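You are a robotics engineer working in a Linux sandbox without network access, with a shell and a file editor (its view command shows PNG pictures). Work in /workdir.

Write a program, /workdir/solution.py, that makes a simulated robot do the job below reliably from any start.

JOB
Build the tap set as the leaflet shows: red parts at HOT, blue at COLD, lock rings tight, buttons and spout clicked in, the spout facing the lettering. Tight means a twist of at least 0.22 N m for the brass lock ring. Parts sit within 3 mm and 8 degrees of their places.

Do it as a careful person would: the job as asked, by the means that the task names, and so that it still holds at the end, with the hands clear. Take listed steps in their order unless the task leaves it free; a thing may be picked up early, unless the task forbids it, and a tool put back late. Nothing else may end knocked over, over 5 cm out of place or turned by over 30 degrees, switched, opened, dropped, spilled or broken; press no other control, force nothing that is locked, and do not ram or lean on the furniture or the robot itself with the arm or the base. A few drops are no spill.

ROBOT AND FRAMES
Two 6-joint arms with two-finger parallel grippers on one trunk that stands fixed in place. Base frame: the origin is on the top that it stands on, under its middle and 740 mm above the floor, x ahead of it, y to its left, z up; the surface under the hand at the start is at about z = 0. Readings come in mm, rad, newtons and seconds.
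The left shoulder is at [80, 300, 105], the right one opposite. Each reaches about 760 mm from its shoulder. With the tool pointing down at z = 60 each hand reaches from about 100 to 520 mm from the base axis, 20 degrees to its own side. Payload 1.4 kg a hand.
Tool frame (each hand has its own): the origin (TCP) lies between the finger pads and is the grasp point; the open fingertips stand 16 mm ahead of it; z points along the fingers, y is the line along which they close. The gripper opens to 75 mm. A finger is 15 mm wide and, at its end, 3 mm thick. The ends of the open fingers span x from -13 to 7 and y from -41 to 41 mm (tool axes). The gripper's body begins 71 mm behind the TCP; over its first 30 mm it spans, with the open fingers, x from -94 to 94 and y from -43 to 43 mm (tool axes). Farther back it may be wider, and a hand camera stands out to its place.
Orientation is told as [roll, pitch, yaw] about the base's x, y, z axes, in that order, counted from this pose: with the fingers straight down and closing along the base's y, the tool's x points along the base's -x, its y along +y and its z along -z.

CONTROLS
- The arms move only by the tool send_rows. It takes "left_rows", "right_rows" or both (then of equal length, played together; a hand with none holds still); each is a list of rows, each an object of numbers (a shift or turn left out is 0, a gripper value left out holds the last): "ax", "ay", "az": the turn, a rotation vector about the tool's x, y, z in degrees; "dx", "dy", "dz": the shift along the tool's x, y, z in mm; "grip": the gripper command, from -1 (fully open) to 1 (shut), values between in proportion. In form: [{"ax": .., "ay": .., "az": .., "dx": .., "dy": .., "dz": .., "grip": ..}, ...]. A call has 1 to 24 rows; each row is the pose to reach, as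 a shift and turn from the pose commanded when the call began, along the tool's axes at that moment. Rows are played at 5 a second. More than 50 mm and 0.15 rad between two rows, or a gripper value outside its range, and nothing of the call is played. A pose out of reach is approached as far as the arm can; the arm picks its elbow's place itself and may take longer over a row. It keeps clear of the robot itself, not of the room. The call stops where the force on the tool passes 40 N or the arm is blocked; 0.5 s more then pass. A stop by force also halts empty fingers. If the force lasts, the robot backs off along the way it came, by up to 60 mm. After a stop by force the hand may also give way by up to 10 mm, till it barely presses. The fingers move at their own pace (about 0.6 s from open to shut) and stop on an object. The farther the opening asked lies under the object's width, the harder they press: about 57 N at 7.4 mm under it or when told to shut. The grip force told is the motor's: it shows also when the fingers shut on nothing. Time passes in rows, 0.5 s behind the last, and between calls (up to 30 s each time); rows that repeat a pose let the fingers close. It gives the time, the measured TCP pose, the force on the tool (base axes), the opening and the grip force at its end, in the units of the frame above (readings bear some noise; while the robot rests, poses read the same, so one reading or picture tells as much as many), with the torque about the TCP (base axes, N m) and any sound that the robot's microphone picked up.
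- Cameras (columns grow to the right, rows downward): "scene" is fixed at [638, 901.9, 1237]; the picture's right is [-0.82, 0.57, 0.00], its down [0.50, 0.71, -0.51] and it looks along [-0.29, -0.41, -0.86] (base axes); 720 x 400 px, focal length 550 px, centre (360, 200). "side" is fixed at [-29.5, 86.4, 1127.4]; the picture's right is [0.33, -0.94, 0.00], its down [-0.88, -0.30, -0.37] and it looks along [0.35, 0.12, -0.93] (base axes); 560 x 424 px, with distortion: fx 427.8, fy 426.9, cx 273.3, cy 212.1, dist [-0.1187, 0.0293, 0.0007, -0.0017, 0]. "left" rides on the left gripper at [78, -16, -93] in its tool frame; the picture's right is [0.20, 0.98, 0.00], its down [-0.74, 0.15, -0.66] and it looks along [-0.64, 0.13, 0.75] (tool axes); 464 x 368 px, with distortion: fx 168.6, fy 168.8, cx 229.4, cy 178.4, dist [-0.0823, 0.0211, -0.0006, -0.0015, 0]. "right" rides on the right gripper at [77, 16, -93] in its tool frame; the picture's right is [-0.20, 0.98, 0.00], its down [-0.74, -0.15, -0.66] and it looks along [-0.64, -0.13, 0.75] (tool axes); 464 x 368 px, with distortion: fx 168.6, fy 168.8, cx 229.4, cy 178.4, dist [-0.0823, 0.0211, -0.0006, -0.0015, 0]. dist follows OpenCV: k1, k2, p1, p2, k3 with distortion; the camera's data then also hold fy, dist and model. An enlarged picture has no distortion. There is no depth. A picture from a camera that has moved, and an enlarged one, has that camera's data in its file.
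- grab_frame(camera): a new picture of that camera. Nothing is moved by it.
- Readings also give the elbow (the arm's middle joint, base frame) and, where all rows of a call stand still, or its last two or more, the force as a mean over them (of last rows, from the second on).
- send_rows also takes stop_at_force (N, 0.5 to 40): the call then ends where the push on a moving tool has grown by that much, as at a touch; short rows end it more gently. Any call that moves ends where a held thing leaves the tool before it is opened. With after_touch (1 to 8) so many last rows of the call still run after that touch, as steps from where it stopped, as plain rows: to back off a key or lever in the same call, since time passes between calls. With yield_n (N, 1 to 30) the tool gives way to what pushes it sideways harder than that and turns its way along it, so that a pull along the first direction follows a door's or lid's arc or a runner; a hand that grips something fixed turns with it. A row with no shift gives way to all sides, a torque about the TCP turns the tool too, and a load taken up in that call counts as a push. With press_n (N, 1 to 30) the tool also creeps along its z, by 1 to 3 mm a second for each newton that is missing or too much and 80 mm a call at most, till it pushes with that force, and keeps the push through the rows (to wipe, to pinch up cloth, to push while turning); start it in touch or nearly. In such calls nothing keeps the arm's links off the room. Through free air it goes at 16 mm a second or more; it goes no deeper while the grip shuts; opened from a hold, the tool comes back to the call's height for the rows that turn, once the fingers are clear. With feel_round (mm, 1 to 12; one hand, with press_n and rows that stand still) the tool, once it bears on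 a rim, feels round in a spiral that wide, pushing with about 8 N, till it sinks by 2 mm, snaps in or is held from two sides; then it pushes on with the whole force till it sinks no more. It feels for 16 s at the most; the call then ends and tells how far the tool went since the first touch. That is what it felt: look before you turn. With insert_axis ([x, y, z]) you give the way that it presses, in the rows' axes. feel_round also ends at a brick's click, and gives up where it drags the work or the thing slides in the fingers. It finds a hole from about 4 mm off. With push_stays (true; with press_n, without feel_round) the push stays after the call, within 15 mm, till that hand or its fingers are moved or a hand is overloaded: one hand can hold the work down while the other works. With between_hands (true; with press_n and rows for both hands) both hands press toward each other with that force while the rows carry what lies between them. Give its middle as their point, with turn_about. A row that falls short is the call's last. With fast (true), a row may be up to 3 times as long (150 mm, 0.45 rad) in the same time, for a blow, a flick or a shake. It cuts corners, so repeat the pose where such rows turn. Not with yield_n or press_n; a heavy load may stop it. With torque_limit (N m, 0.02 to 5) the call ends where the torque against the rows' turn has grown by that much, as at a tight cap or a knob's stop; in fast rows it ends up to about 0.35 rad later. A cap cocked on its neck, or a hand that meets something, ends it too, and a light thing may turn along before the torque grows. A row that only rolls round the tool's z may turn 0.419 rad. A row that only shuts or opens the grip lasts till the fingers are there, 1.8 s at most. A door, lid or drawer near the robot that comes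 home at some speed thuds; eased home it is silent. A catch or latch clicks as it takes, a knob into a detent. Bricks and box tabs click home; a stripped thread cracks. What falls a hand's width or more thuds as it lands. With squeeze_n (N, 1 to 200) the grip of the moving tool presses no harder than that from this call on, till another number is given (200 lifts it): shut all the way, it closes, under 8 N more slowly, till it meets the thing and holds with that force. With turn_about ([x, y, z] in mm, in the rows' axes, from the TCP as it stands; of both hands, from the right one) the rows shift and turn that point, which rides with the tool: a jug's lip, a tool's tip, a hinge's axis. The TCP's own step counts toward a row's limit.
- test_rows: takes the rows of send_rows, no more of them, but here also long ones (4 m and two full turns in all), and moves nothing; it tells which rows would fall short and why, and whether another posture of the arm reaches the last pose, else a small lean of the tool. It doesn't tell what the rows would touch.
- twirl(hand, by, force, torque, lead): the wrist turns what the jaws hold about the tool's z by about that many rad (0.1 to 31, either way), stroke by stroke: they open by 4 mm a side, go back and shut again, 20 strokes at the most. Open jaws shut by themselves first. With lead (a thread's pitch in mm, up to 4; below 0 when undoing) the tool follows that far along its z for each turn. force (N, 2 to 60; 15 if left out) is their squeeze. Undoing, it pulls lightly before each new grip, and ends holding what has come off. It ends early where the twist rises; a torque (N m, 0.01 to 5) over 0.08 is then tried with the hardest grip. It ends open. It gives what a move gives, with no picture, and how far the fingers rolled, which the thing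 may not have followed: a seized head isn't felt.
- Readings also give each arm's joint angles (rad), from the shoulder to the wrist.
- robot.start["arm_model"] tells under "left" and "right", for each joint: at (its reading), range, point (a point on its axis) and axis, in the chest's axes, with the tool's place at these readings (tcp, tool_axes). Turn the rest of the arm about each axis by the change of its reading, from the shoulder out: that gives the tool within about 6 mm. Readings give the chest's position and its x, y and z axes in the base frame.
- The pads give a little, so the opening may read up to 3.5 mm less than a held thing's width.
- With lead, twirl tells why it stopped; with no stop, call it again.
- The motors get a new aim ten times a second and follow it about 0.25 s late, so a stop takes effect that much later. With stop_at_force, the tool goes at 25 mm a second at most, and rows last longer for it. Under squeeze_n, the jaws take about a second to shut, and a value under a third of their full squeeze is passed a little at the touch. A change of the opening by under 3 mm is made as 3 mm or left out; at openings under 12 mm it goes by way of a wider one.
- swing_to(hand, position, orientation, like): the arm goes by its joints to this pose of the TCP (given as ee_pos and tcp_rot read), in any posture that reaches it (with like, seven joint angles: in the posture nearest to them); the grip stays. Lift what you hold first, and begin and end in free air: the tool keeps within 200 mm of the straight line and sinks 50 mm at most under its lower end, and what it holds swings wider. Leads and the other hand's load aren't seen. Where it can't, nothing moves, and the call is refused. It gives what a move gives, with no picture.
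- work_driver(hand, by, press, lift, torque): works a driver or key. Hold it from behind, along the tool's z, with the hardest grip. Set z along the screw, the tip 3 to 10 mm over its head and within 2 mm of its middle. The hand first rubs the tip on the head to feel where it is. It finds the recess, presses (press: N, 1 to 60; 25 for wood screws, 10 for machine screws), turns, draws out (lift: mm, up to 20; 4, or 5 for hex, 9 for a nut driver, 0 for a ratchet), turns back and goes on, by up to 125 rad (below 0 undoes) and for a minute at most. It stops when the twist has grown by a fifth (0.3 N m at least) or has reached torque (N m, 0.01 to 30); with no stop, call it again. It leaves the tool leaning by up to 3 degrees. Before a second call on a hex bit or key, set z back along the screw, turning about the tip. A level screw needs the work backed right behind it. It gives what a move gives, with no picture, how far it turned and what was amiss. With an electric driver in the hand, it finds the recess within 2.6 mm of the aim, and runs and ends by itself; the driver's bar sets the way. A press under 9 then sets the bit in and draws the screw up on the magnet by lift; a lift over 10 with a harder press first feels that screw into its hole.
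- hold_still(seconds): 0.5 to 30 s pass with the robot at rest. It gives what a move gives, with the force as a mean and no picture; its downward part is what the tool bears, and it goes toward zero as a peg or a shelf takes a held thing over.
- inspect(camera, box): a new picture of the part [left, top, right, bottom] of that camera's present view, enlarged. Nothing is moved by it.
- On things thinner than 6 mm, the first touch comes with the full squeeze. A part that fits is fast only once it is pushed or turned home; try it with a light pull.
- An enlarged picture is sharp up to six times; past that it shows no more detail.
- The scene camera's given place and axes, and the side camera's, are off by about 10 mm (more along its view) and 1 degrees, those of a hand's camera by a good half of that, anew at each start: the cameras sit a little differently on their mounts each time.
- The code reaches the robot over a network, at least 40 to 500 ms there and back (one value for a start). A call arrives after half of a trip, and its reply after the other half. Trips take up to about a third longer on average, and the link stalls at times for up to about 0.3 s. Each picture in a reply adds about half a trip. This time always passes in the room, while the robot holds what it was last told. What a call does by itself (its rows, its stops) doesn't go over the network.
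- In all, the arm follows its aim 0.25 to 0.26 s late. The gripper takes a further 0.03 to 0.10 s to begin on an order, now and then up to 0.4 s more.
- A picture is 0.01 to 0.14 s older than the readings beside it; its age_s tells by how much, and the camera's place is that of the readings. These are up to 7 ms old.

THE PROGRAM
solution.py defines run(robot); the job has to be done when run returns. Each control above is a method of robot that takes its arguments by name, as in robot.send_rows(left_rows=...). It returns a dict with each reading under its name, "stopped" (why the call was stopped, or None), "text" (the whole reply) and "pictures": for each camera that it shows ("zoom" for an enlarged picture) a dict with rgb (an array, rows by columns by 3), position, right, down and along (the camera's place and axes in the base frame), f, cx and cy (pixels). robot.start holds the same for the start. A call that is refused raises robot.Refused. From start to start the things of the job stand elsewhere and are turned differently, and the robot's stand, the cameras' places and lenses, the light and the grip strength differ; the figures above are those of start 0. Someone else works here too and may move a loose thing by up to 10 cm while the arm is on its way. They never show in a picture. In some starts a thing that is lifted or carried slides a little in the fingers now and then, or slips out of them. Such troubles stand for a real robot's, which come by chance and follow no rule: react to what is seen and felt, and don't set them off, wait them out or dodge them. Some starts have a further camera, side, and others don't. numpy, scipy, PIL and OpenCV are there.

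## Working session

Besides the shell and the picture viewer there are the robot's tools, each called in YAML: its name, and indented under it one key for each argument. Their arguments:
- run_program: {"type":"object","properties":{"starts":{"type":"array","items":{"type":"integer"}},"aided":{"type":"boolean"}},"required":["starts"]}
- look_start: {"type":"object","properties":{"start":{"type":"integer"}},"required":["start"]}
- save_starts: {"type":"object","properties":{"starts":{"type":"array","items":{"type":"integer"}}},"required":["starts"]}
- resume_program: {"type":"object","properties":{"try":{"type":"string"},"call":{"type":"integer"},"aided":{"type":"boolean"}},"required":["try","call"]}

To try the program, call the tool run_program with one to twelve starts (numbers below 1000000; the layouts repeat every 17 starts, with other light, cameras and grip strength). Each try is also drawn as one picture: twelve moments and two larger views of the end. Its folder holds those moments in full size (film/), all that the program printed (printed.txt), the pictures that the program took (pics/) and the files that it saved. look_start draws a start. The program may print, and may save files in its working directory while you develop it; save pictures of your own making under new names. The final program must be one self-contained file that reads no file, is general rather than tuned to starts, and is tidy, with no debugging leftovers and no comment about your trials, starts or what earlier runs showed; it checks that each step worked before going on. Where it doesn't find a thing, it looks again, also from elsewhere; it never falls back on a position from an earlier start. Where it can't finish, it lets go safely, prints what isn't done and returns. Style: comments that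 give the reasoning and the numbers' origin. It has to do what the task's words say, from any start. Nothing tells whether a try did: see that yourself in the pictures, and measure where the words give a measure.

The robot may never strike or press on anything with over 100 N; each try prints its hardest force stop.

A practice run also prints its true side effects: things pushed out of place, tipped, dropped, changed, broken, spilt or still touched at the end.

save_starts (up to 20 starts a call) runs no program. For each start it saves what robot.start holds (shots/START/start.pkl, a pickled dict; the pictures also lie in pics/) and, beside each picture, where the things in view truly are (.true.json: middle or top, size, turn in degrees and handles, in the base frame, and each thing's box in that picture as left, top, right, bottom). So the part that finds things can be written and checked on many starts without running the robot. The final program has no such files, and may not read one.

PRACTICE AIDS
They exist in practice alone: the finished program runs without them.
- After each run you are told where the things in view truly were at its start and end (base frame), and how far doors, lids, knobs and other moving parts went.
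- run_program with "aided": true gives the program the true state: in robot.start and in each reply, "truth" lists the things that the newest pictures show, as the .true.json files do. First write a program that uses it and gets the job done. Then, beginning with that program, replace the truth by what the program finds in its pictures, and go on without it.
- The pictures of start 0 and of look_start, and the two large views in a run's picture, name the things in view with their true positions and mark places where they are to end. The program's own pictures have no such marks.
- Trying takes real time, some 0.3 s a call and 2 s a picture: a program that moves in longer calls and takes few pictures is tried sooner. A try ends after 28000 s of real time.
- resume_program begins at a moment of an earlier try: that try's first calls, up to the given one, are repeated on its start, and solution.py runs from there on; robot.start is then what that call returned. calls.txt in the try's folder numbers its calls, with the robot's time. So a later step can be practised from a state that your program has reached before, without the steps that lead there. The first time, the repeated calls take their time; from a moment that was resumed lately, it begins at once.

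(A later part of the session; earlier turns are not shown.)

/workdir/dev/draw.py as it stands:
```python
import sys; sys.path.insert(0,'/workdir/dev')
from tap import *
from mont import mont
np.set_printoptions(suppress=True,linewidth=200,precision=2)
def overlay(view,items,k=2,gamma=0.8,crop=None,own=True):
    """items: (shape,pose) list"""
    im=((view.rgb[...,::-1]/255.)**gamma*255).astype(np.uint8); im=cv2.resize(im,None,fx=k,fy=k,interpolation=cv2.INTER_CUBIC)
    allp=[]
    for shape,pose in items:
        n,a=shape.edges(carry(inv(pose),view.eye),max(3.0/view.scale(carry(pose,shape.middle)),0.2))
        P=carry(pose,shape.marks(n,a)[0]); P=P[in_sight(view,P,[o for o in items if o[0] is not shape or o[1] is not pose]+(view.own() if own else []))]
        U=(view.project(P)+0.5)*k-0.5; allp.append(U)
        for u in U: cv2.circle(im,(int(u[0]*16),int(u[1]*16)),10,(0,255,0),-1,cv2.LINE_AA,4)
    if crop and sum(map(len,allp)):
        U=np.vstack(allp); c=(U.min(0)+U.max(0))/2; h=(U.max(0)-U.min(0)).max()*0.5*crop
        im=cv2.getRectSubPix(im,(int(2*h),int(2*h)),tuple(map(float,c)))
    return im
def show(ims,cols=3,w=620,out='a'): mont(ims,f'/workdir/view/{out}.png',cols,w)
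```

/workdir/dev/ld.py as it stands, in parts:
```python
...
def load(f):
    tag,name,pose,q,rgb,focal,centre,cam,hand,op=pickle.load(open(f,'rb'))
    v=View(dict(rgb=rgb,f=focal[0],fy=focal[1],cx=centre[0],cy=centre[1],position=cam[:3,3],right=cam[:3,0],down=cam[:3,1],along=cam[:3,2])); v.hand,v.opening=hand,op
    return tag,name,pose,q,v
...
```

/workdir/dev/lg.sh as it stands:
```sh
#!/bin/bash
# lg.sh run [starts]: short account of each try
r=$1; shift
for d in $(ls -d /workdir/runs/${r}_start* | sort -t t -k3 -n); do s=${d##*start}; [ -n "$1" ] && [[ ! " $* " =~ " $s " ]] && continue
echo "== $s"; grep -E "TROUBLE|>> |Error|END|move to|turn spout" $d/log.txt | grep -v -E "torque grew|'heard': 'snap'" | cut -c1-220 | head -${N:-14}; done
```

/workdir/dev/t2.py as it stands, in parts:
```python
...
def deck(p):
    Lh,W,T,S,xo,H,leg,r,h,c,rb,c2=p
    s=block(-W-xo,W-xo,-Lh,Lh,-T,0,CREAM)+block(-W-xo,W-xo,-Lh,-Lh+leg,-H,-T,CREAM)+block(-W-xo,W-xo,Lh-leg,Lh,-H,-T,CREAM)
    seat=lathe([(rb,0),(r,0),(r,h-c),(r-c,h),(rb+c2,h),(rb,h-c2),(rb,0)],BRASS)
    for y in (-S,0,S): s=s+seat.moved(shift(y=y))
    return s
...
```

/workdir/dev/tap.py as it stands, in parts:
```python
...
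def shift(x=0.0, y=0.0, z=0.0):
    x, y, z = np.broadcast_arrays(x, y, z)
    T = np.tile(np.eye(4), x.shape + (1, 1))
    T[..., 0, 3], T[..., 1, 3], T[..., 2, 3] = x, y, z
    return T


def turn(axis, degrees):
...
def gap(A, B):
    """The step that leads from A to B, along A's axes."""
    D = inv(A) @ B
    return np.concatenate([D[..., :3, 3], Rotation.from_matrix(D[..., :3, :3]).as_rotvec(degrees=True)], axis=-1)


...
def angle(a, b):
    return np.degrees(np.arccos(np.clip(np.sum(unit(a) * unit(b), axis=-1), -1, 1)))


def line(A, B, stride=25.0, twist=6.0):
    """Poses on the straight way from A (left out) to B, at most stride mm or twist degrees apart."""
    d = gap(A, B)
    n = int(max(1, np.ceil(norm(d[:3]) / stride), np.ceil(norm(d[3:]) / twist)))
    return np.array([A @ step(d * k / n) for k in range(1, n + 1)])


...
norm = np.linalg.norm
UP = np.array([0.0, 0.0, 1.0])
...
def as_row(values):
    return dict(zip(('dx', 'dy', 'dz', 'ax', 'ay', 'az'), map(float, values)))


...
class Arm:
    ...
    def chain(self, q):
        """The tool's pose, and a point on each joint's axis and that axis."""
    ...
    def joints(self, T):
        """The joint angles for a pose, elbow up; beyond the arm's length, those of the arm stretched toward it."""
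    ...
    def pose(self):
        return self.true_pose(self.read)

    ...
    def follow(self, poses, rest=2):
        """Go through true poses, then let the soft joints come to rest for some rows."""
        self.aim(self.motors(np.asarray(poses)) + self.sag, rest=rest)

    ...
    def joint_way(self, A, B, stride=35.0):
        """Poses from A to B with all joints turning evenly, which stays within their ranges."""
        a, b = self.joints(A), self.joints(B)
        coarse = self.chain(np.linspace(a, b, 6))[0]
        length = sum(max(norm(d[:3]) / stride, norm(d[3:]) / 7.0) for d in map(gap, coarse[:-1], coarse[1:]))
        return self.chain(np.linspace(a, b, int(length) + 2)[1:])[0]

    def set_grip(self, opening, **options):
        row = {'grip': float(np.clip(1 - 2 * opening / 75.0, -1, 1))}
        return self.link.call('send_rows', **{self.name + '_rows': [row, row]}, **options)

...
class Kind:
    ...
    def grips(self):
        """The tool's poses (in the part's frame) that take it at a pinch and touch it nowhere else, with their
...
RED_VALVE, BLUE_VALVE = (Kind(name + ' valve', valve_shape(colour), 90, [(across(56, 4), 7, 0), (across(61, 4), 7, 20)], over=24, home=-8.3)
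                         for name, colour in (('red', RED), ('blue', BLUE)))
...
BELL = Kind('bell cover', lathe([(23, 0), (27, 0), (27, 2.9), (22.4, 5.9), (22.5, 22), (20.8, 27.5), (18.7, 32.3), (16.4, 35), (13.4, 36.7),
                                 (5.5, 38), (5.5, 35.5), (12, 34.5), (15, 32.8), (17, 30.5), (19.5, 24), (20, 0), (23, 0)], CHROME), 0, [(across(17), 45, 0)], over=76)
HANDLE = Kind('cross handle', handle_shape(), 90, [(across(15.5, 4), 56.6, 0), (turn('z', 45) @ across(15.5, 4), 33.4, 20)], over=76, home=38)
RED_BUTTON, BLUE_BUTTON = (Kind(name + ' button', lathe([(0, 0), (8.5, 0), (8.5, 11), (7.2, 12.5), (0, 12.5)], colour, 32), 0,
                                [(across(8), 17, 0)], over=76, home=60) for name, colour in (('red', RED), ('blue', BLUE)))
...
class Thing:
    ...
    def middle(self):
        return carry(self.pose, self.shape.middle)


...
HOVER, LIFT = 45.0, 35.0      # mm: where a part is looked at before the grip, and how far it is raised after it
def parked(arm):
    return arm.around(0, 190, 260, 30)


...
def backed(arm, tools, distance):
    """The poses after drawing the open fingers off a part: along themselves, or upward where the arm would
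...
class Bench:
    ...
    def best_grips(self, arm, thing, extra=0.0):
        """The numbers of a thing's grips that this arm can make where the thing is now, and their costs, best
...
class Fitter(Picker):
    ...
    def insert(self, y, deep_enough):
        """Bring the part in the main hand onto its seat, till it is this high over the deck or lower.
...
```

```bash
cd /workdir && dev/lg.sh 028; for s in 5 7; do echo; grep -E -A28 "STEP (red button|spout)" runs/028_start$s/log.txt | grep -v -E " (seed|try|scan) " | cut -c1-170 | awk -v s=$s '(s==5&&NR<16)||(s==7&&/spout|TROUBLE|low|press|confirm|seat/)' | tail -32; done
```

```text
== 0
 688 >> send_rows {'left hand out of reach, approached as far as the arm can': "row 20 (row 20: the arm would meet the robot's body; short by 14.0 mm and 0.14 rad)"}
 688 TROUBLE the left arm stopped: out of reach
 709 >> send_rows {'left hand out of reach, approached as far as the arm can': "row 7 (row 7: the arm would meet the robot's body; short by 18.0 mm and 0.087 rad)"}
 709 TROUBLE the left arm stopped: out of reach
 740 >> send_rows {'left hand out of reach, approached as far as the arm can': "row 5 (row 5: the arm would meet the robot's body; short by 8.0 mm and 0.035 rad)"}
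 740 TROUBLE the left arm stopped: out of reach
 764 >> send_rows {'left hand out of reach, approached as far as the arm can': "row 10 (row 10: the arm would meet the robot's body; short by 29.0 mm and 0.122 rad)"}
 764 TROUBLE the left arm stopped: out of reach
 785 >> send_rows {'left hand out of reach, approached as far as the arm can': "row 3 (row 3: the arm would meet the robot's body; short by 19.0 mm and 0.087 rad)"}
 785 TROUBLE the left arm stopped: out of reach
 806 >> send_rows {'left hand out of reach, approached as far as the arm can': "row 22 (row 22: the arm would meet the robot's body; short by 5.0 mm and 0.122 rad)"}
 806 TROUBLE the left arm stopped: out of reach
== 2
 816 TROUBLE the arm cannot reach that grip on the red button
 985 turn spout -150.13 13 27 [-16.25  -0.72 116.91]
1012 turn spout -80.78 15 15 [ -7.92  -0.57 107.2 ]
1049 END 52.90
== 5
 876 >> send_rows {'right hand out of reach, approached as far as the arm can': "row 21 (row 21: the arm would meet the robot's body; short by 4.0 mm and 0.017 rad)"}
 876 TROUBLE the right arm stopped: out of reach
1087 >> send_rows {'right hand out of reach, approached as far as the arm can': "row 15 (row 15: the arm would meet the robot's body; short by 3.0 mm and 0.0 rad)"}
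1087 TROUBLE the right arm stopped: out of reach
1435 TROUBLE the red button does not sit at its place
1922 TROUBLE no loose red button is found
2154 TROUBLE no loose red button is found
2421 TROUBLE no loose red button is found
2625 TROUBLE no loose red button is found
2868 TROUBLE no loose red button is found
== 7
 990 TROUBLE the arm cannot reach that grip on the blue button
1035 move to [165.35  21.95   0.  ] 0.00
1119 move to [165.44  72.28  17.48] 93.00
1146 TROUBLE the spout is not seen in the fingers
1231 turn spout -120.11 11 22 [-16.25  -0.72 116.91]
1258 turn spout -62.79 12 12 [ -7.57  -0.75 107.23]
1298 TROUBLE the spout does not sit at its place
1638 TROUBLE no loose spout is found
1783 TROUBLE no loose spout is found
1920 TROUBLE no loose spout is found
2079 TROUBLE no loose spout is found
== 11
 192 TROUBLE the arm cannot reach that grip on the red valve
 811 >> send_rows {'right hand out of reach, approached as far as the arm can': "row 5 (row 5: the arm would meet the robot's body; short by 7.0 mm and 0.0 rad)"}
 811 TROUBLE the right arm stopped: out of reach
 831 TROUBLE the arm cannot reach that grip on the cross handle
 964 TROUBLE neither hand can take the blue button where it lies
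 968 TROUBLE neither hand can take the blue button where it lies
 971 TROUBLE neither hand can take the blue button where it lies
 974 TROUBLE neither hand can take the blue button where it lies
 977 TROUBLE neither hand can take the blue button where it lies
 980 TROUBLE neither hand can take the blue button where it lies
== 15
 180 move to [205.7 153.1   0. ] 0.00
 304 TROUBLE the lock ring is not where it was
 931 move to [371.47 -77.47   0.  ] 0.00
1283 >> send_rows {'the right forearm leant on something, up to 5 N': ''}
1284 >> send_rows {'the right forearm leant on something, up to 5 N': ''}
1400 >> send_rows {'right hand out of reach, approached as far as the arm can': "row 17 (row 17: the arm would meet the robot's body; short by 3.0 mm and 0.017 rad)"}
1400 TROUBLE the right arm stopped: out of reach
1419 TROUBLE the arm cannot reach that grip on the blue button
1437 TROUBLE the arm cannot reach that grip on the blue button
1453 TROUBLE the arm cannot reach that grip on the blue button
1472 >> send_rows {'right hand out of reach, approached as far as the arm can': "row 9 (row 9: the arm would meet the robot's body; short by 4.0 mm and 0.017 rad)"}
1472 TROUBLE the right arm stopped: out of reach
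1492 >> send_rows {'right hand out of reach, approached as far as the arm can': "row 7 (row 7: the arm would meet the robot's body; short by 18.0 mm and 0.105 rad)"}
1492 TROUBLE the right arm stopped: out of reach

1400 STEP red button 100.00
1400 grip right red button [ 209.06 -191.77    6.81] lean 3.92
1406 #556 seen red button 0.70 [ 0.27  0.39  0.91 -1.22 -2.83  0.8 ]
1416 #557 held red button 0.74 [ 0.15 -0.11  0.86  0.03 -0.33 -0.27] [ 0.71 -0.19 16.18]
1422 #558 held red button 0.74 [-0.21 -0.21  0.28 -0.19  0.28 -0.43] [ 0.99 -0.11 15.9 ]
1422 #559 seat seat 0.57 [-0.19 -0.83 -0.22  0.06  0.29 -0.11]
1430 >> send_rows {'heard': 'snap'}
1431 low [ 0.04  0.37 60.18  0.03 -0.11  0.03]
1435 #560 seen red button 0.69 [-1.64 -1.7   2.8  -2.79  2.98 -0.12]
1435 #561 seat seat 0.58 [-0.41 -1.   -0.05  0.09  0.41 -0.08]
1435 confirm [-1.23 -1.27  3.01 -2.7   2.76 -0.12]
1435 TROUBLE the red button does not sit at its place
1446 spout score 0.25
1446 spout score 0.39
1446 spout score 0.42

1689 spout score 0.25
1689 spout score 0.20
1689 spout score 0.28
1787 STEP spout 0.00
1795 spout score 0.20
1802 spout score 0.36
1810 spout score 0.20
1819 spout score 0.34
1819 spout score 0.58
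1831 spout score 0.38
1831 spout score 0.20
1831 spout score 0.25
1846 spout score 0.20
1846 spout score 0.22
1846 spout score 0.22
1859 spout score 0.23
1859 spout score 0.19
1924 STEP spout 0.00
1930 spout score 0.20
1930 spout score 0.21
1930 spout score 0.22
1930 spout score 0.26
1930 spout score 0.23
1930 spout score 0.29
1930 spout score 0.31
1930 spout score 0.28
1949 spout score 0.38
1949 spout score 0.33
1949 spout score 0.37
1949 spout score 0.22
1949 spout score 0.28
1963 spout score 0.20
```

```bash
cd /workdir && awk '$1>=1060 && $1<=1300' runs/028_start7/log.txt | grep -v -E " (seed|try|scan) |spout score" | cut -c1-170; echo; awk '$1>=300 && $1<=335 || $1>1270 && $1<1290' runs/028_start15/log.txt | grep -v -E " (seed|try|scan) |spout score" | cut -c1-170; awk '$1>1275 && $1<1290' runs/028_start15/moves.txt | cut -c1-200
```

```text
1061 #158 held collar 0.75 [ 0.04  0.01 -0.    0.02 -0.05  0.17] [ 0.57 -0.46 18.66]
1072 grip right collar [165.35  21.93   7.09] lean 0.19
1082 #159 seen collar 0.77 [ 1.01 -0.37  1.85  0.24  0.24 -0.41]
1094 #160 held collar 0.76 [ 0.41  0.81  0.13 -0.14 -0.26 -0.11] [-0.24 -0.67 16.03]
1103 #161 held collar 0.74 [-0.02 -0.02 -0.01 -0.02  0.05  0.1 ] [-0.23 -0.64 16.05]
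1103 #162 seat seat 0.75 [-0.61  0.08 -0.34 -0.15  0.69 -0.03]
1115 low [ 0.33  0.54  0.03  0.1   0.07 -0.21]
1119 #163 seen collar 0.79 [-0.72 -0.4   0.28 -0.01 -0.09 -0.79]
1119 #164 seat seat 0.77 [-1.11  0.31 -0.01 -0.13  0.65  0.08]
1119 confirm [-0.15  0.35  0.29  0.06 -0.04 -1.11]
1119 STEP spout 0.00
1119 move to [165.44  72.28  17.48] 93.00
1119 grip left spout [434.96  50.89  32.91] lean 9.24
1130 #165 seen spout 0.61 [-0.47  0.41  0.35 -0.25 -0.51  0.57]
1146 #166 held spout 0.38 [ 2.29 13.9   4.03  7.89 -2.84  2.38] [ 77.56  22.19 -21.72]
1146 TROUBLE the spout is not seen in the fingers
1184 FOUND spout [179.76  -4.21  15.78]
1184 STEP spout 0.00
1184 grip right spout [179.76  -4.21  15.78] lean 27.39
1194 #170 seen spout 0.66 [-1.39  0.79  3.47  1.79  0.85  0.43]
1202 #171 held spout 0.61 [-1.48 -0.28 -1.12 -0.06  1.3   0.09] [-70.59  -1.47  31.34]
1214 #172 held spout 0.58 [ 0.82 -0.7   0.52 -0.63 -1.   -0.26] [-70.39  -0.64  30.5 ]
1214 #173 seat seat 0.65 [-1.16  1.39  0.44 -0.57  0.06 -0.25]
1227 low [ 0.18  0.77 -6.03  0.61  0.11 -0.16]
1231 turn spout -120.11 11 22 [-16.25  -0.72 116.91]
1231 grip right spout [ 357.03 -166.84  117.11] lean 18.73
1238 #174 seen spout 0.49 [ 1.8   4.74 -4.88  2.45 -4.8   1.23]
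1249 #175 held spout 0.58 [ 2.19 -3.51  4.72 -1.76 -1.52 -1.69] [ 43.98  23.75 102.22]
1249 #176 seat seat 0.71 [-0.13 -0.58  0.13  0.    0.77  0.05]
1258 turn spout -62.79 12 12 [ -7.57  -0.75 107.23]
1258 grip right spout [ 325.4  -168.66  117.51] lean 15.83
1268 #177 seen spout 0.72 [-0.17 -1.55 -0.59  0.04 -4.65 -0.62]
1281 #178 held spout 0.65 [-1.17  1.19 -0.58  0.04 -0.1   1.34] [ -2.15 -26.62 104.32]
1281 #179 seat seat 0.75 [-0.29  0.3   0.98 -0.21  0.94 -0.08]
1291 press 8 [0.  0.  5.7] [-0.03 -2.34 -9.15 -0.68  0.21  0.07]
1292 press 13 [-0.3 -0.5 10.7] [ -0.23  -2.47 -10.05  -0.81   0.21   0.13]
1293 >> send_rows {'heard': 'snap'}
1293 press 18 [-1.   0.3 14.6] [ -3.14  -3.27 -11.58  -1.02   0.91   0.26]
1298 #180 seen spout 0.66 [ 4.24 -3.91 -0.56 -0.59 -1.89 -1.77]
1298 #181 seat seat 0.65 [-0.46 -0.11  0.83 -0.06  0.83 -0.03]
1298 confirm [ 0.99 -3.57 -2.22 -1.12 -1.03 -1.43]
1298 TROUBLE the spout does not sit at its place

 304 #92 seen lock ring 0.01 [-13.19  12.03  -1.29  -0.03  -0.05   0.24]
 304 TROUBLE the lock ring is not where it was
 314 FOUND lock ring [135.43 124.36   8.62]
 314 STEP lock ring 100.00
 314 grip right lock ring [135.43 124.36   8.62] lean 2.02
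 320 #96 seen lock ring 0.72 [-2.15 -1.23 -0.76  0.05 -0.42 -0.54]
 334 #97 held lock ring 0.69 [ 0.12 -0.7  -0.01 -0.81  0.04  0.05] [ 0.13 -0.   15.53]
1271 #121 seen bell cover 0.64 [ 0.45 -0.14 -1.   -0.14 -0.09  0.06]
1271 #122 seat seat 0.73 [-1.23  0.08  0.74  0.    0.59 -0.08]
1271 confirm [-0.02 -0.18  0.13 -0.44  0.04  0.24]
1271 STEP cross handle 100.00
1271 grip right cross handle [ 322.15 -262.13   11.36] lean 14.98
1276 #123 seen cross handle 0.56 [ 0.04  4.64  0.83  0.33  2.09 -0.33]
1283 >> send_rows {'the right forearm leant on something, up to 5 N': ''}
1284 >> send_rows {'the right forearm leant on something, up to 5 N': ''}
1288 #124 held cross handle 0.55 [ 0.03 -0.59 -1.08 -1.87  0.02 -0.15] [-5.4 -0.4 28.3]
1276 r follow route 7 at [ 337.8 -262.7   72.8] q [ 7. 22. 79. 89. -1.  3.] cmd-read [-0.1   0.59 -0.14  0.26 -0.34  0.56] F [-1.6 -1.1  0.2]
1278 r settle close_on 8 at [ 332.3 -257.    63.1] q [ 8. 23. 80. 89. -1.  5.] cmd-read [-0.29  0.25 -0.03 -0.13 -0.24  0.2 ] F [-0.5 -0.4 -0.7]
1281 r settle close_on 8 at [ 332.1 -257.3   61.6] q [ 8. 24. 80. 89. -1.  6.] cmd-read [-0.35  0.23 -0.16 -0.06 -0.33  0.17] F [-2.7  0.1  0.6]
1283 r glide reach 6 at [ 326.3 -258.3   30.5] q [ 8. 24. 87. 81. -1.  6.] cmd-read [-0.35  0.76  0.76 -0.38 -0.54  0.26] F [1.4 0.4 3. ]
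1284 r glide reach 2 at [ 325.2 -257.8   29.6] q [ 8. 24. 88. 81. -1.  6.] cmd-read [-0.3   0.86  0.68 -0.05 -0.39  0.34] F [-1.  -0.1  1.6]
1285 r glide reach 2 at [ 322.1 -258.    28.5] q [ 8. 24. 88. 81. -1.  6.] cmd-read [-0.23  0.87  0.29  0.08  0.02  0.39] F [-0.7 -0.3  1. ]
1288 r glide lift 7 at [ 321.4 -258.9   57.9] q [ 8. 22. 83. 88. -1.  6.] cmd-read [-0.29 -0.94 -0.46  0.72 -0.25  0.18] F [ 0.8 -0.1 -2.1]
```

```bash
cd /workdir && cat > solution.py <<'E'
import sys; sys.path.insert(0,'/workdir/dev')
from devlog import *
import feas, tap
@guarded
def run(robot):
    live=Fitter(robot); out={}
    for arm in live.arms:
        arm.follow(line(arm.pose, shift(z=45) @ arm.pose @ turn('y', -10)), 0)
        arm.follow(arm.joint_way(arm.pose, parked(arm)), 3)
    for n,k,near,op in ((0,BELL,(196,299),61),(0,RED_BUTTON,(118,378),33),(15,BLUE_BUTTON,(159,-238),33),(11,BLUE_BUTTON,(268,-322),33),(11,HANDLE,(135,-414),73),(11,RED_VALVE,(133,-234),23)):
        j=feas.layout(n); t=min([t for t in j.things if t.kind is k],key=lambda t:norm(t.middle[:2]-near))
        arm=live.arms[j.main is j.arms[1]]; arm.set_grip(op)
        j.things=[t]+[Thing(RED_VALVE,j.deck@shift(y=y,z=-8.3)) for y in (100,-100)]
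        N,C=j.best_grips(j.main,t); T=t.pose@k.grips[0][N]; done=[]; R=[]
        for Ti,c in zip(T,C):
            if any(norm(gap(D,Ti)[3:])<9 for D in done): continue
            done.append(Ti); door=backed(arm,Ti,HOVER); res=[]
            q=arm.joints(Ti); way=arm.chain(np.r_[q[0],-10,95,75,q[4:]*[.7,1]])[0]
            for P in (Ti,door,shift(z=35)@Ti):
                rows=[*arm.joint_way(arm.pose,way,150)[::3],way,*arm.joint_way(way,P,60)[1::2],P]
                res.append(robot.test_rows(**{arm.name+'_rows':[as_row(gap(arm.command,X)) for X in rows[-24:]]})['text'])
            R.append((Ti,c,door,res,q))
            if len(R)>=70: break
        out[n,k.name]=R
    pickle.dump(out,open('probe.pkl','wb'))
E
```

```text
(no output)
```

run_program:
  starts: [0]

```text
start 0: the program ran to its end; ended at 66 s after 313 calls; force stops 0; side effects: none; picture: runs/029_start0/film.png
truly, at the start (base frame, mm): red valve middle [408.0, 296.0, 38.0], turned -75.0 degrees; silver bell cover middle [196.0, 299.0, 19.0], turned 8.0 degrees; gold cross handle middle [221.0, -167.0, 11.0], turned -112.0 degrees; blue valve middle [121.0, 463.0, 38.0], turned 43.0 degrees; silver bell cover middle [314.0, -90.0, 19.0], turned 147.0 degrees; gold cross handle middle [223.0, -69.0, 11.0], turned -10.0 degrees; gold spout collar middle [613.0, 480.0, 7.0], turned 3.0 degrees; brass lock ring middle [361.0, 613.0, 8.0], turned 37.0 degrees; red button middle [118.0, 378.0, 6.0], turned 78.0 degrees; brass lock ring middle [233.0, 543.0, 8.0], turned -80.0 degrees; blue button middle [121.0, 122.0, 6.0], turned -175.0 degrees; silver spout middle [406.0, 413.0, 14.0], turned 96.0 degrees; valve block middle [294.0, 455.0, 13.0], turned -90.0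 degrees; tap set leaflet middle [560.0, 102.0, 133.0], turned -88.0 degrees
truly, at the end (base frame, mm): red valve middle [408.0, 296.0, 38.0], turned -75.0 degrees; silver bell cover middle [196.0, 299.0, 19.0], turned 8.0 degrees; gold cross handle middle [221.0, -167.0, 11.0], turned -112.0 degrees; blue valve middle [121.0, 463.0, 38.0], turned 43.0 degrees; silver bell cover middle [314.0, -90.0, 19.0], turned 147.0 degrees; gold cross handle middle [223.0, -69.0, 11.0], turned -10.0 degrees; gold spout collar middle [613.0, 480.0, 7.0], turned 3.0 degrees; brass lock ring middle [361.0, 613.0, 8.0], turned 37.0 degrees; red button middle [118.0, 378.0, 6.0], turned 78.0 degrees; brass lock ring middle [233.0, 543.0, 8.0], turned -80.0 degrees; blue button middle [121.0, 122.0, 6.0], turned -175.0 degrees; silver spout middle [406.0, 413.0, 14.0], turned 96.0 degrees; valve block middle [294.0, 455.0, 13.0], turned -90.0 degrees; tap set leaflet middle [560.0, 102.0, 133.0], turned -88.0 degrees
```

```bash
cd /workdir && cat runs/029_start0/log.txt; python3 - <<'E'
import sys,pickle,collections,re; sys.path.insert(0,'dev')
from tap import *
np.set_printoptions(suppress=True,linewidth=200,precision=0)
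O=pickle.load(open('runs/029_start0/probe.pkl','rb'))
for k,R in O.items():
    ok=np.array([['fall short' not in t for t in r[3]] for r in R]); print(k,len(R),ok.sum(0),ok.all(1).sum(),np.flatnonzero(ok.all(1))[:10])
    for i in sorted(set(range(3))|set(np.flatnonzero(ok.all(1))[:3])):
        if i<len(R): T,c,door,res,q=R[i]; print('   ',i,round(c),round(angle(T[:3,2],-UP)),q,[(re.findall(r'short by ([\d.]+)',t) or ['-'])[0] for t in res])
E
```

```text
(0, 'bell cover') 15 [3 3 2] 1 [9]
    0 93 23 [ 50. -31. 144.  72.  22. -77.] ['35.0', '22.0', '25.0']
    1 106 23 [-50. -27. 141.  73. -21.  71.] ['25.0', '7.0', '11.0']
    2 108 30 [-61. -27. 146.  71. -28.  69.] ['55.0', '26.0', '29.0']
    9 148 38 [-59.  -3. 136.  72. -29.  46.] ['-', '-', '-']
(0, 'red button') 43 [5 9 5] 3 [ 8 13 18]
    0 62 8 [ 24. -27. 137.  75.  -5.  46.] ['9.0', '-', '9.0']
    1 66 30 [ 50.  10. 119.  80.  -1.   2.] ['5.0', '-', '-']
    2 66 0 [ 30. -36. 139.  77.  -0.  62.] ['17.0', '9.0', '14.0']
    8 67 38 [ 38.  17. 117.  83.  -6.   8.] ['-', '-', '-']
    13 79 15 [ 22. -15. 133.  74.  -8.  33.] ['-', '-', '-']
    18 85 38 [ 32.  16. 118.  82.  -9.  11.] ['-', '-', '-']
(15, 'blue button') 15 [0 8 6] 0 []
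    0 64 23 [ 88. -26. 143.  74.  20. -60.] ['51.0', '-', '7.0']
    1 68 8 [ 67. -37. 141.  76.   7. -83.] ['24.0', '7.0', '11.0']
    2 93 23 [ 85. -19. 139.  73.  18. -53.] ['33.0', '-', '-']Traceback (most recent call last):
  File "<stdin>", line 6, in <module>
    return umr_all(a, axis, dtype, out, keepdims)
numpy.exceptions.AxisError: axis 1 is out of bounds for array of dimension 1
```

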